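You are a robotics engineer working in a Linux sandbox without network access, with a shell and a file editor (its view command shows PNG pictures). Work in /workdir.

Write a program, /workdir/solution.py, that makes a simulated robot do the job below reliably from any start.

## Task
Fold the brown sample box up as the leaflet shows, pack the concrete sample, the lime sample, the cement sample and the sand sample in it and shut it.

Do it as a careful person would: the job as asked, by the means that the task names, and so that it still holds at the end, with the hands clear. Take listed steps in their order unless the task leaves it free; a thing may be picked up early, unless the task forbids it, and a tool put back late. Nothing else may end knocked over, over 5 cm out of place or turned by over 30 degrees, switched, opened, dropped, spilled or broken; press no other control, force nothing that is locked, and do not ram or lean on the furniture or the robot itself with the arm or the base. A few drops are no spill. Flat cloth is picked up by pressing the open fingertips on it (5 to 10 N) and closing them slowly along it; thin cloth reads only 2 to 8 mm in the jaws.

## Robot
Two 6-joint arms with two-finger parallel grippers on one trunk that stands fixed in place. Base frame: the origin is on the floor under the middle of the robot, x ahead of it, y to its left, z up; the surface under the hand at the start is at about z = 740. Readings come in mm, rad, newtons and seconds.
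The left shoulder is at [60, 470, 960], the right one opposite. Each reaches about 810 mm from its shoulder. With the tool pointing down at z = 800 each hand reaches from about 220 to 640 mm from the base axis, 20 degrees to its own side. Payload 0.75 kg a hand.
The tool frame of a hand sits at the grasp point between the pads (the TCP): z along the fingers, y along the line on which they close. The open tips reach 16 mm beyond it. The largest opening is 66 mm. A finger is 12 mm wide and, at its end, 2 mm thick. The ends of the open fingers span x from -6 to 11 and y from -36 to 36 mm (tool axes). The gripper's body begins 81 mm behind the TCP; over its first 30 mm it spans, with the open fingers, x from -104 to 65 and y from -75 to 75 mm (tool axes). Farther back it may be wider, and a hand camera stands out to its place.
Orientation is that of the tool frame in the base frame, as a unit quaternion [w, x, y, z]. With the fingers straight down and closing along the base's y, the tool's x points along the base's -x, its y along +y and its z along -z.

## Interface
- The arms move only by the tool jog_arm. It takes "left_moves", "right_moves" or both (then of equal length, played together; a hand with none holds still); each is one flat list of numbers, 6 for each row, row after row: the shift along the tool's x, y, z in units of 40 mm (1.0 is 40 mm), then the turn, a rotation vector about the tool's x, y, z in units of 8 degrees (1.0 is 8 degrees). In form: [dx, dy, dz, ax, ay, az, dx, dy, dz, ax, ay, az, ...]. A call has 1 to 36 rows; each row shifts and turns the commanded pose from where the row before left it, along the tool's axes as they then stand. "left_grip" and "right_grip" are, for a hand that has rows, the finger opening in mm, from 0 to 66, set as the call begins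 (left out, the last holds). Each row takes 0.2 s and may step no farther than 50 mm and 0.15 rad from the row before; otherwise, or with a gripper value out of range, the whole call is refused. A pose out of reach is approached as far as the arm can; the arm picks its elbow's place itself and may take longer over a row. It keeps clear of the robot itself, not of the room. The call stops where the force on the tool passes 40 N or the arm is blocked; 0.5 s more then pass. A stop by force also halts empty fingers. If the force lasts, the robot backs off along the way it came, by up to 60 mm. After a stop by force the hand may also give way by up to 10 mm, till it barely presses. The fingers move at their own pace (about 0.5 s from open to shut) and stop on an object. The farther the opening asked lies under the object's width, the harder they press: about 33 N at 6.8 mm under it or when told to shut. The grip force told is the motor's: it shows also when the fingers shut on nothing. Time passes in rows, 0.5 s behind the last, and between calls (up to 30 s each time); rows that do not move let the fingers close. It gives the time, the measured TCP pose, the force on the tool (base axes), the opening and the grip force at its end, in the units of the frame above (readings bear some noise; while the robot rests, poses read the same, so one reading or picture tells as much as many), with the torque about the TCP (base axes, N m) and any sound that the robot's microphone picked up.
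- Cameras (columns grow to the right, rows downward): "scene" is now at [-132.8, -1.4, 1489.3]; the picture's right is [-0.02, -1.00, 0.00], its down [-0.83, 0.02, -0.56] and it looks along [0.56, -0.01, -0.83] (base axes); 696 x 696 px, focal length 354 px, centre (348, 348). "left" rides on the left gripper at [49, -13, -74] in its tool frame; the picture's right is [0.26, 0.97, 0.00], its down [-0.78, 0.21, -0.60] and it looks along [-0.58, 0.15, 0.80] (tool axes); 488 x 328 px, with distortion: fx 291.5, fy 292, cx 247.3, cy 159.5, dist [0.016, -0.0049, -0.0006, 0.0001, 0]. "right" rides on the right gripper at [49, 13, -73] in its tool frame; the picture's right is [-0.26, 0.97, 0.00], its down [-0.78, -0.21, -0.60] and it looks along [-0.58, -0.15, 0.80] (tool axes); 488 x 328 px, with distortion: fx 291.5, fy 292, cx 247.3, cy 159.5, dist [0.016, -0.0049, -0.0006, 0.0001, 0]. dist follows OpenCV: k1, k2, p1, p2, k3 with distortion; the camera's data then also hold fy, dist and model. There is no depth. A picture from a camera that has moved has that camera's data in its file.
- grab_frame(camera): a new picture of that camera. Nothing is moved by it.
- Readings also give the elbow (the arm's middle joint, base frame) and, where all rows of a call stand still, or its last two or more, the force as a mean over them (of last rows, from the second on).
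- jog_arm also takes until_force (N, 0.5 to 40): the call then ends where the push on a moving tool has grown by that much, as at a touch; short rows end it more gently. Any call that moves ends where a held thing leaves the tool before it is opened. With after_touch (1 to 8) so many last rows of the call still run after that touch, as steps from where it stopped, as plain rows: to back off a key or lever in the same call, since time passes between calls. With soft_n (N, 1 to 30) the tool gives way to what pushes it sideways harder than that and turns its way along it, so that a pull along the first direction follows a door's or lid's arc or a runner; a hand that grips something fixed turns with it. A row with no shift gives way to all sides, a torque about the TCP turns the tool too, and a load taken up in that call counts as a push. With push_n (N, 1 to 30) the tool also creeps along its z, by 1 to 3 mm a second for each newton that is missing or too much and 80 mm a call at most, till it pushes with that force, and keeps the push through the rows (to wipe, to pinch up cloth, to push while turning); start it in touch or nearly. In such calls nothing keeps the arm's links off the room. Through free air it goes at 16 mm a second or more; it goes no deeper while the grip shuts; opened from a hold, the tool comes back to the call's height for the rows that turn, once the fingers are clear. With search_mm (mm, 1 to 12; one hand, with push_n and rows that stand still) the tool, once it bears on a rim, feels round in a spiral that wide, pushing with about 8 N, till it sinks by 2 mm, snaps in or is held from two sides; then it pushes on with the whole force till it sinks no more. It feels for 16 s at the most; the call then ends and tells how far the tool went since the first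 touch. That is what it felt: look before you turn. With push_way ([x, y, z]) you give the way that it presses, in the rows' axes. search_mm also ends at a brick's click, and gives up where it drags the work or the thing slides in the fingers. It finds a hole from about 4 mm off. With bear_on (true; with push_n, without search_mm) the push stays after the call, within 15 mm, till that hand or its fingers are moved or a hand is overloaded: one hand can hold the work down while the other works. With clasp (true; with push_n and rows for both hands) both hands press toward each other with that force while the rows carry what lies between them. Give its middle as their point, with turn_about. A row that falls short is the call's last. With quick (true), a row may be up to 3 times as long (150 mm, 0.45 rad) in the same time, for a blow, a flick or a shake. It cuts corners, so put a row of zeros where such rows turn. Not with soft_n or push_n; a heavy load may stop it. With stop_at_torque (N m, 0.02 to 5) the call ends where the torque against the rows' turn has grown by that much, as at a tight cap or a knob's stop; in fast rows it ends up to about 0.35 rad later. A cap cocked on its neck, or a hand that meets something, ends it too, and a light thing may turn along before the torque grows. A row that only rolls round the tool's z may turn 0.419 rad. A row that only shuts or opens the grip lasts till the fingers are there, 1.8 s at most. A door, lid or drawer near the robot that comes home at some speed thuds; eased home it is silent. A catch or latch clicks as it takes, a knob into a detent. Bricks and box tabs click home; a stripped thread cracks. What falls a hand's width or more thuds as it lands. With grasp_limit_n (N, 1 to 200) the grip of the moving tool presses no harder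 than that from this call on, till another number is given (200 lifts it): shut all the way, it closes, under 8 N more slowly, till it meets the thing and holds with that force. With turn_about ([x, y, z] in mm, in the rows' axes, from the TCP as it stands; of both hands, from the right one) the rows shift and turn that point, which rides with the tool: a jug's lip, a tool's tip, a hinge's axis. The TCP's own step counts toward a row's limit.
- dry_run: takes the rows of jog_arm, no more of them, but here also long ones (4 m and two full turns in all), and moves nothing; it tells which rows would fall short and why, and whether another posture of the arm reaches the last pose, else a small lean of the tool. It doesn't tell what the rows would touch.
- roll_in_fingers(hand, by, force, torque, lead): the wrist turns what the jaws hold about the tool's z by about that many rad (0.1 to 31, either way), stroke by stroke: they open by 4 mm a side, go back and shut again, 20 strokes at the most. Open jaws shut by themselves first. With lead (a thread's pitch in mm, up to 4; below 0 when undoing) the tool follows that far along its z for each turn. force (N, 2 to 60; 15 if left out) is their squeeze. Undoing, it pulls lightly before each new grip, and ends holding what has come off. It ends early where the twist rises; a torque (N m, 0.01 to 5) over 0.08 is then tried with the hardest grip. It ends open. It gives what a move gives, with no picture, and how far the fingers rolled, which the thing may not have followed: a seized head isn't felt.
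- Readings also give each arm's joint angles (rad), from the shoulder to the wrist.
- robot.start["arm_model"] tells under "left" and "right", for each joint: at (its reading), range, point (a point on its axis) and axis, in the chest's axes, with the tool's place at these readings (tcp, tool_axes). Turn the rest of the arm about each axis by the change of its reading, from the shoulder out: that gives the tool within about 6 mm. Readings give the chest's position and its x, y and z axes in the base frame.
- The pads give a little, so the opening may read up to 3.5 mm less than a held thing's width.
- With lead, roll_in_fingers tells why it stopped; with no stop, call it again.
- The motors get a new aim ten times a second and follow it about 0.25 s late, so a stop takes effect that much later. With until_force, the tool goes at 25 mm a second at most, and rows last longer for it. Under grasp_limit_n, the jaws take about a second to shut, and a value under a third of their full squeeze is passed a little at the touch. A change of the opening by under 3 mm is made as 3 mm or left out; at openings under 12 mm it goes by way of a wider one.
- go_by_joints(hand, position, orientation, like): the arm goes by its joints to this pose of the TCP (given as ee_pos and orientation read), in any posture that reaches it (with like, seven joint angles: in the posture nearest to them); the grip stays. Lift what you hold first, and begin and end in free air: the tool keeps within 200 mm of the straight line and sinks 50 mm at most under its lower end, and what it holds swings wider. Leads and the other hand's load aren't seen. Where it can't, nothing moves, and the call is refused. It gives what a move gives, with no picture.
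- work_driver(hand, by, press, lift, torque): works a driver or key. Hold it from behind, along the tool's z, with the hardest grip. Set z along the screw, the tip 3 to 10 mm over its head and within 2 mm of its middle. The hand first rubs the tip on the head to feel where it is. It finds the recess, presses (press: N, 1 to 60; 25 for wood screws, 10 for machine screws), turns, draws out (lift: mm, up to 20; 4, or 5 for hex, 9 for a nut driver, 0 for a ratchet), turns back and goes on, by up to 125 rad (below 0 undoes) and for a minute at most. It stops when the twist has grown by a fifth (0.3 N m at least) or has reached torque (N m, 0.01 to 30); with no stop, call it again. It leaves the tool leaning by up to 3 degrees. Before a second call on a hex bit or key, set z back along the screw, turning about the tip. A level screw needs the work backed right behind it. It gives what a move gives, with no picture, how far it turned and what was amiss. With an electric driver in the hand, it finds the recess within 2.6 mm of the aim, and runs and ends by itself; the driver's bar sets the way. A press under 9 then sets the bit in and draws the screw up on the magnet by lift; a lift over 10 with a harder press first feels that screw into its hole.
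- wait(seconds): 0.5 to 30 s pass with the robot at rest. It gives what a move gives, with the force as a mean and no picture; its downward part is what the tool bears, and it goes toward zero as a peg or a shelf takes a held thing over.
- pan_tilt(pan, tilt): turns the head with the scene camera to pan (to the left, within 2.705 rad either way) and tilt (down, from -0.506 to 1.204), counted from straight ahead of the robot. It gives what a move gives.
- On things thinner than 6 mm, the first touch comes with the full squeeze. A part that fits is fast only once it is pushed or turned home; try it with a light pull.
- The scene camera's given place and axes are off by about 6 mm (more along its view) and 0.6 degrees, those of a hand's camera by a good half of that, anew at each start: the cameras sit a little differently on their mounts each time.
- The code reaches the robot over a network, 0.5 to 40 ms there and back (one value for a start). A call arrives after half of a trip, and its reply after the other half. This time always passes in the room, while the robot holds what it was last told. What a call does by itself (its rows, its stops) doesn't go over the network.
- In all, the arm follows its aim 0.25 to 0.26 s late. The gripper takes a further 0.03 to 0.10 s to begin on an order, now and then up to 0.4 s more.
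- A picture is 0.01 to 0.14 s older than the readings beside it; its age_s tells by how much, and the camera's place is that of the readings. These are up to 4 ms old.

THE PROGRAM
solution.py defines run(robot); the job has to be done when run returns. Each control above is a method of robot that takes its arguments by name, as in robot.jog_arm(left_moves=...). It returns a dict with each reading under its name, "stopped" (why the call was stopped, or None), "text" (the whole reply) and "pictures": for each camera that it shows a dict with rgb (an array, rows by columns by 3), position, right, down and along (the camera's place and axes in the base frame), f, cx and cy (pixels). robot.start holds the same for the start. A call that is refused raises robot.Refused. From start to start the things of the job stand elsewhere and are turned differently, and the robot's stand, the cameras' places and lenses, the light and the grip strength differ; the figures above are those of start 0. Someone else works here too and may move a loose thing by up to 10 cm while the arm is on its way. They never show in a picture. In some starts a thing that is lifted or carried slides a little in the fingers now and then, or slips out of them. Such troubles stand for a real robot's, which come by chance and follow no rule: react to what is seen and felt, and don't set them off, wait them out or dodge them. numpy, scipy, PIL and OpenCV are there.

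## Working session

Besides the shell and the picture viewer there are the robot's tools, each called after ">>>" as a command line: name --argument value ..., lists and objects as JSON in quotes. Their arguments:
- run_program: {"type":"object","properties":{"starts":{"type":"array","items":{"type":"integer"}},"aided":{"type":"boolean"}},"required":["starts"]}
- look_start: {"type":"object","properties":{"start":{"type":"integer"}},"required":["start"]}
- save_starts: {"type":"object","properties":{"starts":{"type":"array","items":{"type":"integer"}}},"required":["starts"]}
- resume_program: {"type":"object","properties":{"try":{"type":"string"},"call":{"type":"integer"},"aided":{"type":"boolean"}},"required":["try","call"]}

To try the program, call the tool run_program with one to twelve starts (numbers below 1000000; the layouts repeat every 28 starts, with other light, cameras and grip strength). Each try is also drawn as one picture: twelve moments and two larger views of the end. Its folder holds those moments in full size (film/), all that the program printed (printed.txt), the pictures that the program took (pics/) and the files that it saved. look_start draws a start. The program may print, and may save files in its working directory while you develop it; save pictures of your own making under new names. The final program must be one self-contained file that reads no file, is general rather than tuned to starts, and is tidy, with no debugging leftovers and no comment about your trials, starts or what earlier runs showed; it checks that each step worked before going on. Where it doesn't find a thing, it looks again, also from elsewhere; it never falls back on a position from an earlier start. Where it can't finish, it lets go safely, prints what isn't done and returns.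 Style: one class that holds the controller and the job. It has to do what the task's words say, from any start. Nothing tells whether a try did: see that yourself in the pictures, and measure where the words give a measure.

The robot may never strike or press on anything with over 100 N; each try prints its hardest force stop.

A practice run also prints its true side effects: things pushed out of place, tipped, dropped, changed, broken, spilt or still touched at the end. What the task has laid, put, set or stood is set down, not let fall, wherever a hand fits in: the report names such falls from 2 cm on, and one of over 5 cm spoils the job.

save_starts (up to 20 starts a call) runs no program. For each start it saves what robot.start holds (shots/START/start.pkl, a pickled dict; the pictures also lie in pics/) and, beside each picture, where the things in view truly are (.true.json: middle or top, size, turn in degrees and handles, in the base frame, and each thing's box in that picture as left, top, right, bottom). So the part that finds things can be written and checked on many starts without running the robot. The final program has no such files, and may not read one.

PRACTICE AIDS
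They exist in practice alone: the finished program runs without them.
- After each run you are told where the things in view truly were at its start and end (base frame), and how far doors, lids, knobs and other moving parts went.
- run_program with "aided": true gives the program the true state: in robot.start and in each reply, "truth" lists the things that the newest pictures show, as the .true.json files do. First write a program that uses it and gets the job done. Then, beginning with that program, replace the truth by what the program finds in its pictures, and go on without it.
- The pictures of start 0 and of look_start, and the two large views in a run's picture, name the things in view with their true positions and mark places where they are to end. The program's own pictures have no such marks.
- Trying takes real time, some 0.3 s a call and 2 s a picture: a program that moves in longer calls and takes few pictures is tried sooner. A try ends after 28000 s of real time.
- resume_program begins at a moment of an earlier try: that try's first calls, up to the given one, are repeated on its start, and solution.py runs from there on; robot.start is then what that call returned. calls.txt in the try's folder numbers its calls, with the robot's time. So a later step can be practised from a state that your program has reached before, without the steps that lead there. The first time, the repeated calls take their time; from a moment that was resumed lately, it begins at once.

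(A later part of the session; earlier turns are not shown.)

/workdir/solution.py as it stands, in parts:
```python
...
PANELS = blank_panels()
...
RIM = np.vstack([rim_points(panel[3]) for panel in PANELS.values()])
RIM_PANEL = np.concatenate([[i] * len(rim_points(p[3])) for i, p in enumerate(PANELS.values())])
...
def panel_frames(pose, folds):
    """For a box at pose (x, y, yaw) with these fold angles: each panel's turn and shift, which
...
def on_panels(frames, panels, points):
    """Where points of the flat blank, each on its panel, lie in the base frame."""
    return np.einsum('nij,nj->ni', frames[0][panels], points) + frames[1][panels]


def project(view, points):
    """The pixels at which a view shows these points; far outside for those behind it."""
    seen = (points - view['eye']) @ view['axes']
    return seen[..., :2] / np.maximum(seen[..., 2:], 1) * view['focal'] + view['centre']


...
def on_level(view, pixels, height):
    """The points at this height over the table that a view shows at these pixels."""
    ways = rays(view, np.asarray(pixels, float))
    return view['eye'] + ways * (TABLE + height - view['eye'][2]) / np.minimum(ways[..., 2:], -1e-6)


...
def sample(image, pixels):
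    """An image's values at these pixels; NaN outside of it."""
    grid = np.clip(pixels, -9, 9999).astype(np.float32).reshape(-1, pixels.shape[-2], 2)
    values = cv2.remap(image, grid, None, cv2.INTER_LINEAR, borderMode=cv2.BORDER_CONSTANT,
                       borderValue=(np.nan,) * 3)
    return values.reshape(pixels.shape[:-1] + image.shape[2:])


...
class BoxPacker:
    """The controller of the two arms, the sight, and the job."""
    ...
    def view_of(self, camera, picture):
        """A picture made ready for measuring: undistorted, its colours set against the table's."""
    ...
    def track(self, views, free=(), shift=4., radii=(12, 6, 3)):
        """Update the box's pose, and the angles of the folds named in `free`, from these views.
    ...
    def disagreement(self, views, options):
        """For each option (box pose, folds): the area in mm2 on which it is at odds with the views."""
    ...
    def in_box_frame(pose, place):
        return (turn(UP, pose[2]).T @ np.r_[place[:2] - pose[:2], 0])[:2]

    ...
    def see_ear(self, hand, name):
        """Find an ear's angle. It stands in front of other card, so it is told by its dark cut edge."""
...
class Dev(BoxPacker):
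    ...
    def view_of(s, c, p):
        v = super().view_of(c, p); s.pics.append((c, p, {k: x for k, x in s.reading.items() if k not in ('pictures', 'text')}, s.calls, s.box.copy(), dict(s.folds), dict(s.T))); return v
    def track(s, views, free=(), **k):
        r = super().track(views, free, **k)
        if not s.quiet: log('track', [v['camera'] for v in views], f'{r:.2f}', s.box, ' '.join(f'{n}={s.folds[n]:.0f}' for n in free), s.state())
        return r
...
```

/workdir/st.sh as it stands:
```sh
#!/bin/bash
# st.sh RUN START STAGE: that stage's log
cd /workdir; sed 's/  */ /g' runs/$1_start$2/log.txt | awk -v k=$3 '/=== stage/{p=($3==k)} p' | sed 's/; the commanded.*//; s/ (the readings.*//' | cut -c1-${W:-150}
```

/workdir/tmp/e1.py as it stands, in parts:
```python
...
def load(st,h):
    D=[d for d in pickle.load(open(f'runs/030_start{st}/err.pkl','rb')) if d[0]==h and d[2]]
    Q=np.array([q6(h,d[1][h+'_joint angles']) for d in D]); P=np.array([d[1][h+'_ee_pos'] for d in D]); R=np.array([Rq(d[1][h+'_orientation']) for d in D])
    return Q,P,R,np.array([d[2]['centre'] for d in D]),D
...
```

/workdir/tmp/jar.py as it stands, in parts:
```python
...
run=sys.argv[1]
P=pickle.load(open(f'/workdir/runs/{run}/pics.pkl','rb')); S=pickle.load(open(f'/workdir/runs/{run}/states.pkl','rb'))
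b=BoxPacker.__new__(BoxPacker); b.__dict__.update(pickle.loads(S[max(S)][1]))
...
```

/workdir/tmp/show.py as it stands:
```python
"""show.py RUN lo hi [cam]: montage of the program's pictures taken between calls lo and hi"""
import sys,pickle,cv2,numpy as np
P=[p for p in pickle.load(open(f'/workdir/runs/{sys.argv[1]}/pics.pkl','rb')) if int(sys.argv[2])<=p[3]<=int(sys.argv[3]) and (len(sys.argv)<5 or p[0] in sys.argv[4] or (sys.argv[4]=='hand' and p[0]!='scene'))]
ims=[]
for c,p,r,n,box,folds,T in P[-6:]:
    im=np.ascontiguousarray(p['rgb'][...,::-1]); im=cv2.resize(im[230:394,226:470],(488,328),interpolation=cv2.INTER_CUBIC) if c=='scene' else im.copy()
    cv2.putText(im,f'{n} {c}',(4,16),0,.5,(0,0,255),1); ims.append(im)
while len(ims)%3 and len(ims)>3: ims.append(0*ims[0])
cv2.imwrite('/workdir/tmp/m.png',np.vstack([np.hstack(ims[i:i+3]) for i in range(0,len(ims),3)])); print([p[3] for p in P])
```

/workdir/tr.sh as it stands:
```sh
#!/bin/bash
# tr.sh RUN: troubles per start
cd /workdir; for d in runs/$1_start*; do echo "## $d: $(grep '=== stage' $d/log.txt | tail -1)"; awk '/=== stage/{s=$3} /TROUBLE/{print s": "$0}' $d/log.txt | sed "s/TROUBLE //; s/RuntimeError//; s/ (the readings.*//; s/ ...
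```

```bash
cd /workdir; ./tr.sh 066; for s in 1 2 10; do echo "#### $s"; ./st.sh 066 $s 11 | grep -v "^track \['scene'\] [01]\.[0-9]* \[[^]]*\] *$" | grep -v "let_go\|lift_off" | head -$([ $s = 1 ] && echo 0 || echo 42); done
```

```text
## runs/066_start1: === stage 11 after call 740
11: shut ('the flap has not gone in')
11: settle<come_down<drag_box<bring_box<shut ('stopped in row 1 (left hand): the force on the tool passed its limit at 40 N
11: settle<come_down<drag_box<bring_box<shut ('stopped in row 1 (left hand): the force on the tool passed its limit at 40 N
## runs/066_start10: === stage 11 after call 677
11: shut ('the flap has not gone in')
11: lead<lay_lid_over<shut ('stopped in row 1 (right hand): the force on the tool passed its limit at 47 N
11: lead<lay_lid_over<shut ('stopped in row 1 (right hand): the force on the tool passed its limit at 41 N
## runs/066_start13: === stage 4 after call 224
4: fold_ears<<lambda> ('an ear has sprung back')
4: fold_ears<<lambda> ('an ear has sprung back')
4: fold_ears<<lambda> ('an ear has sprung back')
## runs/066_start2: === stage 11 after call 736
11: shut ('the lid has not stayed shut')
11: shut ('the lid has not stayed shut')
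11: shut ('the lid has not stayed shut')
## runs/066_start23: === stage 12 after call 734
## runs/066_start4: === stage 12 after call 744
#### 1
#### 2
=== stage 11 after call 736
track ['scene'] 0.92 [404.2 -10.3 -2.3] back wall=35 lid=15 
track ['scene'] 0.91 [403.7 -10.5 -2. ] back wall=39 lid=10 
track ['scene'] 0.92 [404.3 -10.2 -2.8] back wall=31 lid=20 
[1318] bear_down r(1,-65,47)e(1,0,1)w38F(-2,0,14) 
[1332] lay_lid_over l(-9,26,83)e(-9,-3,-2)F(-6,7,5) lid=50 bw=91 
[1333] lead l(-4,71,35)e(-4,-1,-3)F(-6,6,4) box(411,-14,-4.0,t0) lid=52 
[1334] lead l(0,72,39)e(0,0,1)F(-6,7,3) box(412,-17,-5.0,t0) lid=56 
[1334] lead l(1,71,39)e(1,-1,1)F(-5,6,2) lid=63 
[1335] lead l(0,72,41)e(0,0,3)F(-10,12,7) lid=64 
[1336] lead l(1,72,42)e(1,0,4)F(-10,13,10) 
track ['scene'] 1.08 [408.4 -17.2 -4.7] lid=66 
[1339] tuck_flap r(4,-78,71)e(4,-4,-3)w36 box(411,-22,-6.0,t0) fl=74 lid=67 
settle fl=76 
settle box(412,-22,-6.0,t0) 
[1343] tuck_flap r(8,-65,65)e(8,-7,-1)w36F(-2,-18,2) l(-2,63,42)e(-2,-9,4)F(-5,15,7) box(415,-27,-7.0,t0) fl=108 lid=65 
[1344] tuck_flap r(6,-66,46)e(6,-8,-6)w36F(0,-15,-1) l(-2,61,43)e(-2,-11,5)F(-10,21,9) box(415,-29,-7.0,t0) fl=111 lid=73 
[1346] tuck_flap r(-2,-68,46)e(-2,-2,-6)w36 l(-2,62,45)e(-2,-10,7)F(-7,5,12) box(414,-29,-8.0,t0) fl=108 lid=74 
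[1347] tuck_flap r(-6,-84,89)e(-6,6,4)w36 lid=77 fl=92 
[1349] tuck_flap l(-4,105,84)e(-4,5,-16) box(411,-14,-9.0,t0) fl=87 lid=80 
track ['scene'] 0.96 [407.7 -14.5 -8.8] back wall=85 lid=81 
track ['scene'] 0.88 [408.2 -15.1 -8.5] back wall=85 lid=92 
track ['scene'] 0.95 [407.7 -15.1 -8.6] back wall=84 lid=82 
settle box(411,-15,-9.0,t0) 
[1361] lead r(2,-40,78)e(2,6,18)w50 box(411,-14,-9.0,t0) 
wait20 box(412,-14,-9.0,t0) W-=99 
wait10 box(411,-14,-9.0,t0) 
travel box(411,-15,-9.0,t0) 
track ['scene'] 0.89 [408.6 -13.9 -9. ] bw=86 
track ['scene', 'left'] 0.96 [408.6 -14.7 -8.6] back wall=84 lid=81 
track ['scene', 'left'] 0.98 [408.5 -15.4 -8.4] back wall=83 lid=82 
track ['scene', 'left'] 0.91 [408.8 -14.3 -9.1] back wall=86 lid=92 
TROUBLE shut RuntimeError('the lid has not stayed shut')
track ['scene'] 0.99 [408. -14.9 -8.8] back wall=85 lid=80 
track ['scene'] 0.91 [408.4 -15. -8.7] back wall=85 lid=92 
track ['scene'] 0.96 [408. -15.5 -8.6] back wall=84 lid=82 
track ['scene'] 0.98 [408. -14.8 -8.8] back wall=85 lid=80 
track ['scene'] 0.90 [408.5 -14.9 -8.7] back wall=85 lid=92 
track ['scene'] 0.97 [408.1 -15.4 -8.6] back wall=84 lid=82 
[1415] lead r(4,-40,78)e(4,6,18)w50 
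wait20 box(412,-14,-9.0,t0) 
wait10 
#### 10
=== stage 11 after call 677
track ['scene'] 0.94 [ 400.5 8.3 -180.5] back wall=34 lid=16 
track ['scene'] 0.94 [ 400.4 8.4 -180.2] back wall=31 lid=20 
track ['scene'] 0.90 [ 400.6 8.5 -179.7] back wall=27 lid=26 
[1231] bear_down l(1,-69,43)e(1,-4,-3)w38F(1,1,12) 
come_down box(401,12,-180.0,t0) 
[1245] lay_lid_over r(4,26,86)e(4,-3,2)F(4,4,5) box(402,12,-180.0,t0) lid=50 bw=91 
[1246] lead r(3,73,36)e(3,1,-2)F(7,7,5) lid=56 
[1247] lead r(0,73,36)e(0,1,-2)F(5,6,3) lid=64 
[1248] lead r(-1,73,38)e(-1,1,0)F(6,8,4) lid=68 
[1248] lead r(-3,73,42)e(-3,1,4)F(9,13,10) box(403,13,-180.0,t0) 
[1249] lead r(-5,72,42)e(-5,0,4)F(4,12,18) box(404,14,-179.0,t0) 
track ['scene'] 1.02 [ 402.5 11. -179.9] lid=70 
[1252] tuck_flap l(-2,-74,76)e(-2,0,2)w36 box(404,16,-179.0,t0) fl=52 lid=75 
[1255] tuck_flap l(-6,-64,70)e(-6,-6,4)w35F(7,-19,8) r(-1,70,36)e(-1,-2,-2)F(-2,12,3) box(410,19,179.0,t0) fl=72 lid=81 
[1257] tuck_flap l(-11,-64,67)e(-11,-6,15)w37F(9,-25,23) r(-6,71,45)e(-6,-1,7)F(7,23,13) box(414,19,179.0,t0) fl=70 
[1258] tuck_flap l(-5,-68,62)e(-5,-2,10)w36 r(-7,71,46)e(-7,-1,8)F(0,2,11) fl=63 lid=83 
[1260] tuck_flap l(1,-92,84)e(1,-2,-1)w36 
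[1262] tuck_flap r(3,102,84)e(3,2,-16) box(404,7,180.0,t0) lid=61 
travel lid=48 
track ['scene'] 0.97 [ 402.3 3.4 -180.2] back wall=56 lid=42 
track ['scene'] 0.95 [ 402.4 4. -180. ] back wall=54 lid=44 
track ['scene'] 0.95 [ 402.3 2.8 -180.4] back wall=57 lid=40 
TROUBLE shut RuntimeError('the flap has not gone in')
track ['scene'] 0.96 [ 402.4 3.4 -180.1] back wall=56 lid=42 
track ['scene'] 0.96 [ 402.3 4. -180. ] back wall=54 lid=44 
track ['scene'] 0.96 [ 402.3 2.7 -180.3] back wall=58 lid=40 
track ['scene'] 0.98 [ 402.3 3.5 -180.1] back wall=56 lid=42 
track ['scene'] 0.97 [ 402.3 4. -179.9] back wall=54 lid=44 
track ['scene'] 0.97 [ 402.2 2.9 -180.2] back wall=57 lid=40 
travel bw=51 
[1275] bear_down l(1,-66,44)e(1,-1,-2)w38F(0,0,13) 
[1285] lay_lid_over r(-6,25,100)e(-6,-4,15)F(7,13,19) box(410,27,-177.0,t0) lid=63 bw=65 
[1286] lead r(-8,69,52)e(-8,-3,14)F(8,17,28) box(412,29,-177.0,t0) bw=66 W+=106 S+=92 S-=92 
[1287] lead r(-13,52,90)e(0,0,0) box(415,33,-177.0,t0) bw=68 W+=108 stopped in row 1 (right hand): the force on the tool passed its limit at 47 N
TROUBLE lead < lay_lid_over < shut RuntimeError('stopped in row 1 (right hand): the force on the tool passed its limit at 47 N
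track ['scene'] 0.96 [ 414.6 29.9 -177. ] back wall=57 lid=41 
track ['scene'] 0.96 [ 414.6 30.5 -176.9] back wall=55 lid=44 
track ['scene'] 0.97 [ 414.5 29.4 -176.8] back wall=59 lid=39 
track ['scene'] 0.95 [ 414.4 29.8 -176.9] back wall=57 lid=41 
track ['scene'] 0.96 [ 414.4 29.1 -176.7] back wall=59 lid=39 
track ['scene'] 0.93 [ 414.4 30.3 -176.9] back wall=55 lid=44 
```

```bash
cd /workdir && python3 tmp/show.py 066_start2 736 790 && cp tmp/m.png tmp/m1.png; python3 tmp/show.py 066_start10 700 760 && cp tmp/m.png tmp/m2.png; python3 tmp/show.py 066_start13 224 300 hand;  for s in 1 4 23; do echo "#### $s"; ./st.sh 066 $s 11 | grep -v "^track" | grep -v "let_go\|lift_off\|^settle\|^travel\|^come" | head -14; done
```

```text
[736, 737, 738, 739, 741, 746, 758, 768, 770, 779, 782, 784, 785, 787]
[709, 710, 711, 712, 713, 715, 720, 735, 736, 737, 738, 740, 752, 753, 755, 760]
[224, 238, 252, 266, 280, 296]
#### 1
=== stage 11 after call 740
[1335] bear_down l(0,-67,44)e(0,-2,-2)w38F(3,-2,14) 
[1350] lay_lid_over r(6,26,82)e(6,-3,-2)F(4,4,4) lid=50 bw=91 
[1350] lead r(2,73,36)e(2,1,-2)F(7,7,3) box(382,6,-179.0,t0) lid=53 
[1351] lead r(0,73,37)e(0,1,-1)F(5,8,3) lid=61 
[1352] lead r(-1,73,37)e(-1,1,-1)F(6,8,3) lid=67 
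[1352] lead r(-2,73,41)e(-2,1,3)F(7,12,8) lid=68 
[1353] lead r(-3,74,41)e(-3,2,3)F(3,10,12) 
[1356] tuck_flap l(-2,-75,74)e(-2,-1,0)w36 box(382,9,-179.0,t0) fl=56 lid=71 
[1360] tuck_flap l(-3,-61,66)e(-3,-3,0)w37F(4,-18,5) r(2,67,36)e(2,-5,-2)F(5,19,5) box(382,12,-179.0,t0) fl=118 
[1361] tuck_flap l(1,-63,44)e(1,-5,-8)w36F(3,-15,2) r(3,65,38)e(3,-7,0)F(7,21,5) box(380,14,-179.0,t1) fl=124 lid=81 
[1363] tuck_flap l(0,-69,48)e(0,-3,-4)w36 r(2,67,38)e(2,-5,0)F(3,5,3) box(378,15,-178.0,t0) fl=95 lid=87 
[1364] tuck_flap l(0,-89,85)e(0,1,0)w37 fl=90 
[1367] tuck_flap r(3,105,87)e(3,5,-13) box(377,8,-178.0,t0) fl=86 lid=94 
#### 4
=== stage 11 after call 694
[1253] bear_down l(0,-66,46)e(0,-1,0)w38F(3,-2,14) 
[1266] lay_lid_over r(8,26,82)e(8,-3,-2)F(5,6,6) lid=52 bw=91 
[1266] lead r(3,74,35)e(3,2,-3)F(6,9,5) box(404,4,180.0,t0) lid=56 
[1267] lead r(1,73,36)e(1,1,-2)F(8,10,3) lid=63 
[1268] lead r(-3,73,39)e(-3,1,1)F(8,12,3) box(404,5,-180.0,t0) lid=67 
[1269] lead r(-4,74,43)e(-4,2,5)F(9,16,7) 
[1269] lead r(-5,73,43)e(-5,1,5)F(10,18,12) box(405,5,-180.0,t0) 
[1272] tuck_flap l(-1,-77,74)e(-1,-3,0)w35 box(403,12,180.0,t0) fl=66 wt=94 lid=70 
[1276] tuck_flap l(-6,-64,67)e(-6,-6,1)w36F(5,-20,5) r(4,64,38)e(4,-8,0)F(8,21,7) box(404,15,180.0,t0) fl=116 lid=71 
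[1278] tuck_flap l(-5,-65,48)e(-5,-7,-4)w36F(3,-17,6) r(2,63,41)e(2,-9,3)F(9,24,9) box(404,17,-180.0,t0) fl=122 lid=79 
[1279] tuck_flap l(1,-67,50)e(1,-1,-2)w35 r(0,63,43)e(0,-9,5)F(6,7,11) fl=118 
[1281] tuck_flap l(2,-88,83)e(2,2,-2)w35 fl=97 
[1283] tuck_flap r(5,106,84)e(5,6,-16) box(400,0,-180.0,t0) fl=90 lid=86 
#### 23
=== stage 11 after call 683
[1243] bear_down l(2,-68,45)e(2,-3,-1)w38F(1,0,14) 
[1257] lay_lid_over r(8,26,81)e(8,-3,-3)F(4,5,4) bw=91 lid=52 
[1258] lead r(3,72,36)e(3,0,-2)F(6,6,3) box(398,7,-180.0,t0) lid=54 
[1258] lead r(1,72,37)e(1,0,-1)F(6,6,3) lid=62 
[1259] lead r(-2,72,39)e(-2,0,1)F(6,7,2) lid=67 
[1260] lead r(-3,72,41)e(-3,0,3)F(8,11,7) lid=68 
[1260] lead r(-4,73,40)e(-4,1,2)F(2,9,15) 
[1263] tuck_flap l(1,-74,74)e(1,0,0)w36 box(399,9,-180.0,t0) fl=52 lid=73 
[1267] tuck_flap l(-6,-60,69)e(-6,-2,3)w36F(3,-15,5) r(2,67,37)e(2,-5,-1)F(2,14,3) box(399,12,179.0,t0) fl=118 
[1269] tuck_flap l(-1,-62,46)e(-1,-4,-6)w37F(5,-14,4) r(3,63,41)e(3,-9,3)F(8,20,7) box(397,16,180.0,t0) fl=123 lid=80 
[1270] tuck_flap l(0,-70,48)e(0,-4,-4)w36 r(2,66,39)e(2,-6,1)F(3,3,4) box(396,16,-180.0,t0) fl=91 lid=86 
[1272] tuck_flap l(-2,-91,85)e(-2,-1,0)w36 lid=87 
[1274] tuck_flap r(4,105,87)e(4,5,-13) box(393,7,-179.0,t0) fl=86 lid=94 
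```

View /workdir/tmp/m1.png

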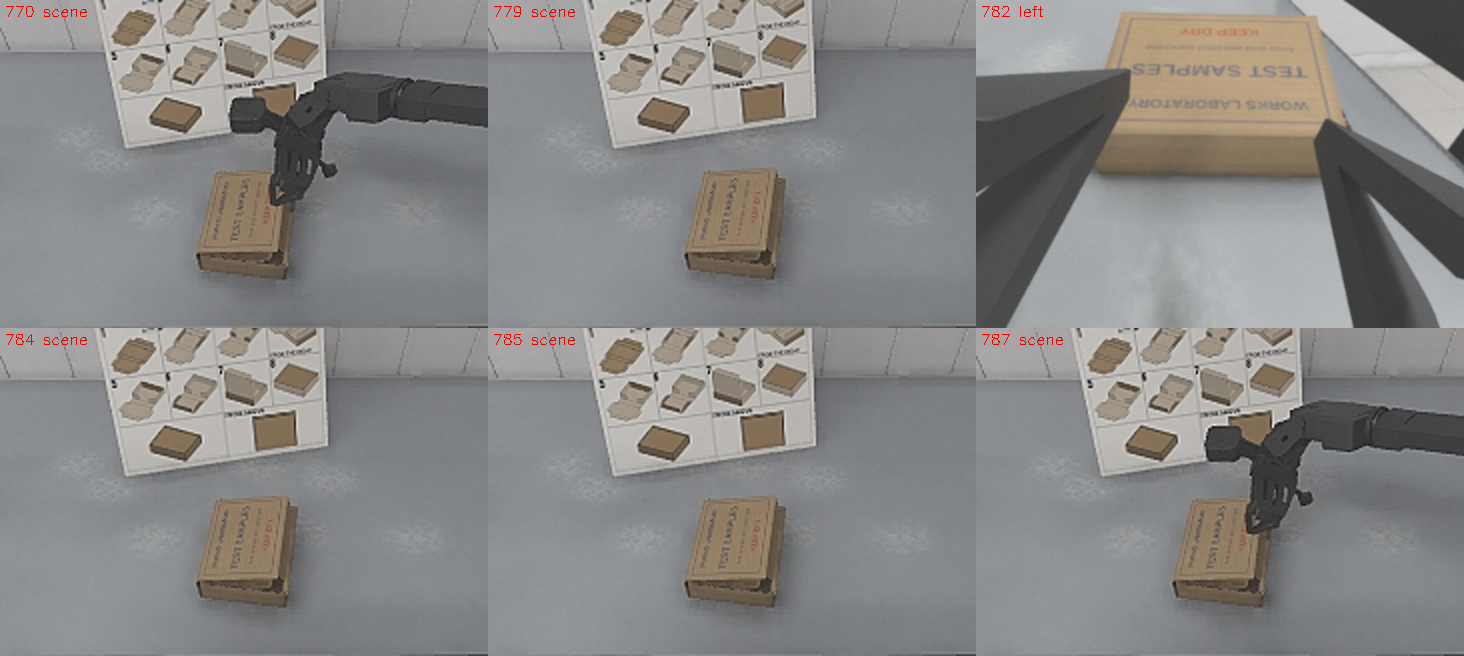

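View /workdir/tmp/m.png

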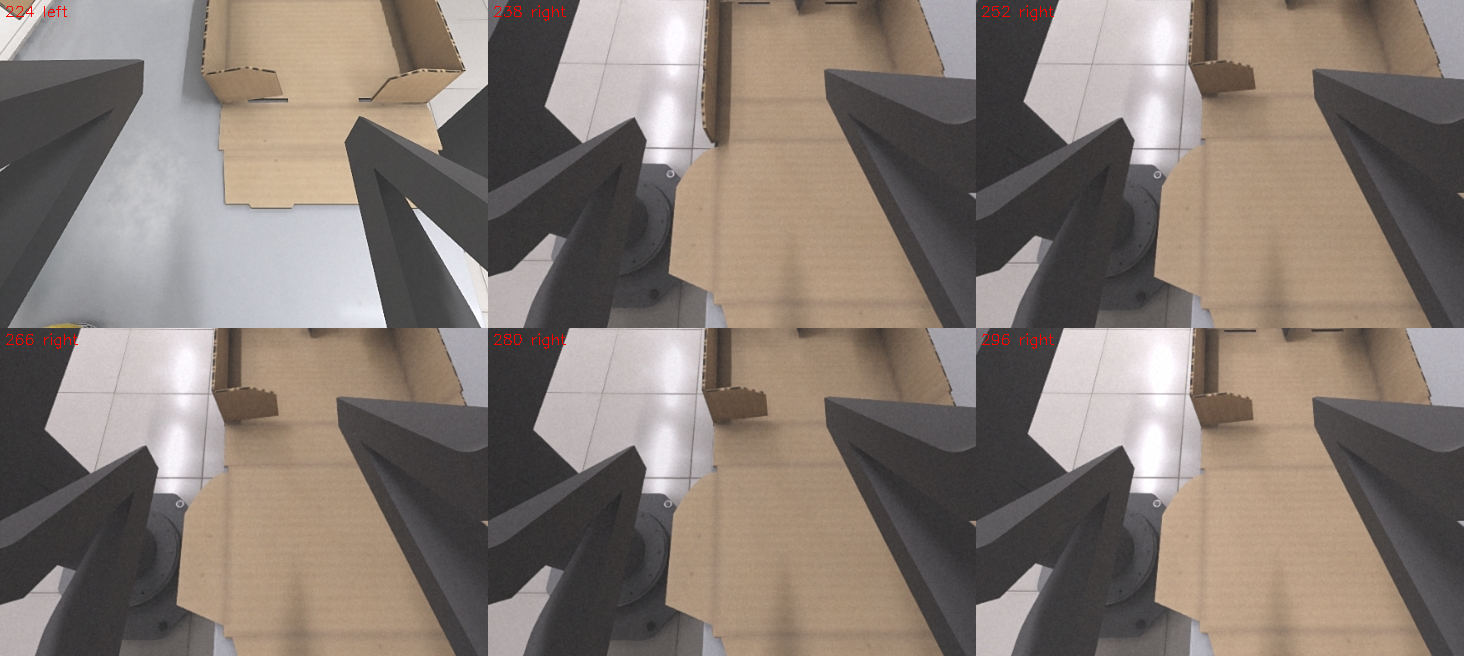

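```bash
cd /workdir && ./st.sh 066 13 4 | grep "^track" | head -9; cat > tmp/ears3.py <<'EOF'
import pickle,cv2,numpy as np,sys
G={}; exec(open('/workdir/solution.py').read(),G); globals().update({k:v for k,v in G.items() if not k.startswith('__')})
for run in sys.argv[1:]:
    S=pickle.load(open(f'runs/{run}/states.pkl','rb')); P=pickle.load(open(f'runs/{run}/pics.pkl','rb')); o=[]
    for stage,kind in ((3,'front ear'),(4,'back ear')):
        if stage not in S: continue
        s=BoxPacker.__new__(BoxPacker); s.__dict__.update(pickle.loads(S[stage][1]))
        for c,p,r,n,box,folds,T in [p for p in P if S[stage][0]<p[3]<=S.get(stage+1,[9999])[0] and p[0]!='scene'][:6]:
            s.reading=r; s.box=box.copy(); s.folds=dict(folds); v=s.view_of(c,p); k=1 if s.in_box_frame(box,v['eye'])[0]>0 else -1
            s.inspect=lambda *a:v; A=s.see_ear(c,(kind,k)); nm='right' if k>0 else 'left'; t=round(T[f'{nm} {kind}']['now']); ts=round(T[f'{nm} side']['now'])
            o.append(f"{A}/{t}{'!!' if abs(A-t)>12 else ''}(s{s.folds['side',k]:.0f}/{ts})")
    print(run,*o)
EOF
python3 tmp/ears3.py 066_start{1,2,4,10,13,23}
```

```text
track ['scene'] 0.98 [ 413.9 56.9 -179.5] 
track ['scene'] 1.03 [ 413.8 56.9 -179.4] 
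track ['scene'] 1.00 [ 414.1 56.7 -179.5] 
track ['right'] 0.73 [ 417. 56.4 -180.1] ('side', 1)=79 
track ['right'] 0.67 [ 417.1 57.1 -179.8] ('side', 1)=79 
track ['right'] 0.70 [ 417.5 57.3 -179.9] ('side', 1)=80 
track ['right'] 0.68 [ 418. 57.1 -179.9] ('side', 1)=81 
track ['scene'] 0.96 [ 415.9 57.2 -179.6] 
track ['scene'] 0.96 [ 415.9 57.2 -179.5] 
066_start1 0/-1(s85/83) 84/85(s83/80) -12/-7(s87/85) 84/83(s87/79) 0/-1(s80/80) 96/92(s80/82) -16/-7(s87/79) 92/91(s87/84)
066_start2 -4/-1(s86/84) 92/86(s86/72) 0/-4(s77/84) 76/86(s76/83) -60/-1!!(s86/73) -16/-1!!(s86/73) 96/90(s86/82) -4/-3(s82/83) 92/90(s83/83)
066_start4 -4/0(s84/84) 84/85(s83/82) -16/-12(s87/86) 84/82(s87/77) -4/0(s83/82) 96/93(s83/82) -24/-12(s87/77) 88/89(s87/84)
066_start10 -4/-1(s87/83) 88/86(s82/79) -20/-10(s93/86) 80/83(s79/80) -4/-1(s81/79) 92/91(s83/82) -12/-10(s79/80) 88/91(s79/81)
066_start13 0/-1(s82/82) 84/84(s81/81) -8/-1(s84/81) 92/86(s84/73) -12/-1(s79/80) -8/88!!(s79/80) -12/90!!(s80/80) -12/91!!(s81/82) -12/91!!(s76/82) -12/91!!(s76/82)
066_start23 0/-1(s83/83) 84/86(s82/81) -16/-11(s88/86) 84/83(s88/79) 0/-1(s80/81) 96/92(s82/83) -20/-10(s88/79) 92/90(s88/84)
```

```bash
cd /workdir && cat > tmp/ears4.py <<'EOF'
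import pickle,cv2,numpy as np,sys,glob
G={}; exec(open('/workdir/solution.py').read(),G); globals().update({k:v for k,v in G.items() if not k.startswith('__')})
A=np.arange(-48,121,4); out=[]
for run in sys.argv[1:]:
    S=pickle.load(open(f'runs/{run}/states.pkl','rb')); P=pickle.load(open(f'runs/{run}/pics.pkl','rb'))
    for stage,kind in ((3,'front ear'),(4,'back ear')):
        if stage not in S: continue
        s=BoxPacker.__new__(BoxPacker); s.__dict__.update(pickle.loads(S[stage][1]))
        for c,p,r,n,box,folds,T in [p for p in P if S[stage][0]<p[3]<=S.get(stage+1,[9999])[0] and p[0]!='scene'][:5]:
            s.reading=r; s.box=box.copy(); s.folds=dict(folds); v=s.view_of(c,p); hit=s.in_box_frame(box,on_level(v,v['centre'],20))[0]
            for k in ((1,-1) if abs(hit)<30 else (int(np.sign(hit)),)):
                nm='right' if k>0 else 'left'; t=T[f'{nm} {kind}']['now']; name=(kind,k)
                s.track([v],[('side',k)])
                dark=cv2.morphologyEx(v['rgb'][...,1],cv2.MORPH_BLACKHAT,np.ones((7,7))); dark=cv2.GaussianBlur(np.minimum(dark,.2),(0,0),1.5)
                top=(RIM_PANEL==list(PANELS).index(name))&(abs(RIM[:,0])>124)
                D=[np.nan_to_num(sample(dark,project(v,on_panels(panel_frames(s.box,{**s.folds,name:a}),RIM_PANEL[top],RIM[top,:3])))).mean() for a in A]
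                W=s.disagreement([v],[(s.box,{**s.folds,name:a}) for a in A])
                out.append((run,n,name,t,np.array(D),W-W.min(),abs(hit)>30))
pickle.dump(out,open('tmp/ears4.pkl','wb'))
EOF
python3 tmp/ears4.py 066_start{1,2,4,10,13,23} 065_start{0,2,5,7,10,13,21,23} && python3 - <<'EOF'
import pickle,numpy as np
O=pickle.load(open('/workdir/tmp/ears4.pkl','rb')); A=np.arange(-48,121,4)
for w in (0,3e-5,1e-4,3e-4):
    print(w,len(O),[(o[0][2:],o[1],int(A[(o[4]-w*o[5]).argmax()]),round(o[3])) for o in O if abs(A[(o[4]-w*o[5]).argmax()]-o[3])>14])
print('dark at truth',np.percentile([o[4][abs(A-o[3])<10].max() for o in O],[0,10,50,90]).round(3),'else',np.percentile([o[4][abs(A-o[3])>24].max() for o in O],[10,50,90,100]).round(3))
for inl in (0,1): print('W at truth',np.percentile([o[5][abs(A-o[3])<10].min() for o in O if o[6]==inl],[50,90,100]).round(), 'W at 0 when folded',np.percentile([o[5][A==0][0] for o in O if o[6]==inl and o[3]>60],[0,10,50]).round())
EOF
```

```text
0 94 [('6_start2', 302, -48, -1), ('6_start2', 330, -16, -1), ('6_start13', 252, -8, 88), ('6_start13', 266, -12, 90), ('6_start13', 280, -12, 91), ('6_start13', 296, -12, 91), ('5_start2', 304, 68, -37), ('5_start5', 340, 56, 1), ('5_start5', 392, -16, 84), ('5_start21', 239, -48, -8), ('5_start23', 296, -28, 90), ('5_start23', 296, 32, 90), ('5_start23', 324, -28, 90), ('5_start23', 324, 16, 92), ('5_start23', 352, -32, 90), ('5_start23', 352, 28, 93)]
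3e-05 94 [('6_start2', 302, -48, -1), ('6_start2', 330, -20, -1), ('5_start21', 239, -48, -8), ('5_start23', 296, 32, 90), ('5_start23', 324, 16, 92), ('5_start23', 352, 28, 93)]
0.0001 94 [('6_start2', 302, -48, -1), ('6_start2', 330, -20, -1), ('5_start21', 239, -48, -8), ('5_start23', 296, 32, 90), ('5_start23', 324, 16, 92), ('5_start23', 352, 28, 93)]
0.0003 94 [('6_start2', 302, -48, -1), ('6_start2', 330, -20, -1), ('5_start21', 239, -48, -8), ('5_start23', 296, 32, 90), ('5_start23', 324, 16, 92), ('5_start23', 352, 28, 93)]
dark at truth [0.    0.013 0.032 0.046] else [0.012 0.02  0.032 0.042]
W at truth [ 0.  0. 26.] W at 0 when folded [   0.    0. 1289.]
W at truth [ 0.  6. 37.] W at 0 when folded [160. 229. 612.]
```

```bash
cd /workdir && ./st.sh 066 1 11 | grep -A8 "^\[1367\]" ; cat > tmp/show2.py <<'EOF'
"""show2.py RUN:call ...: zoomed scene pictures"""
import sys,pickle,cv2,numpy as np
ims=[]
for a in sys.argv[1:]:
    run,n=a.split(':'); P=pickle.load(open(f'/workdir/runs/{run}/pics.pkl','rb')); S=pickle.load(open(f'/workdir/runs/{run}/states.pkl','rb'))
    if n.startswith('s'): st,k=map(int,n[1:].split('+')); p=[p for p in P if p[3]>S[st][0]][k]
    else: p=[p for p in P if p[3]>=int(n)][0]
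    im=np.ascontiguousarray(p[1]['rgb'][...,::-1]); im=cv2.resize(im[270:385,266:437],(488,328),interpolation=cv2.INTER_CUBIC) if p[0]=='scene' else im.copy()
    cv2.putText(im,f'{run} {p[3]}',(4,16),0,.5,(0,0,255),1); ims.append(im)
while len(ims)%3 and len(ims)>3: ims.append(0*ims[0])
cv2.imwrite('/workdir/tmp/m.png',np.vstack([np.hstack(ims[i:i+3]) for i in range(0,len(ims),3)]))
EOF
python3 tmp/show2.py 066_start2:758 066_start10:690 066_start1:s11+6
```

```text
[1367] tuck_flap r(3,105,87)e(3,5,-13) box(377,8,-178.0,t0) fl=86 lid=94 
track ['scene'] 0.93 [ 375.7 8.3 -177.9] 
track ['scene'] 1.01 [ 376.1 8.1 -177.9] back wall=87 lid=92 
track ['scene'] 1.01 [ 376. 8. -177.9] back wall=87 lid=89 
track ['scene'] 0.77 [ 375.9 8.4 -177.9] back wall=86 lid=15 
TROUBLE shut RuntimeError('the flap has not gone in')
track ['scene'] 0.75 [ 375.9 8.5 -177.9] 
track ['scene'] 0.75 [ 375.8 8.5 -177.9] 
track ['scene'] 1.01 [ 376. 8.3 -177.9] back wall=87 lid=92 
```

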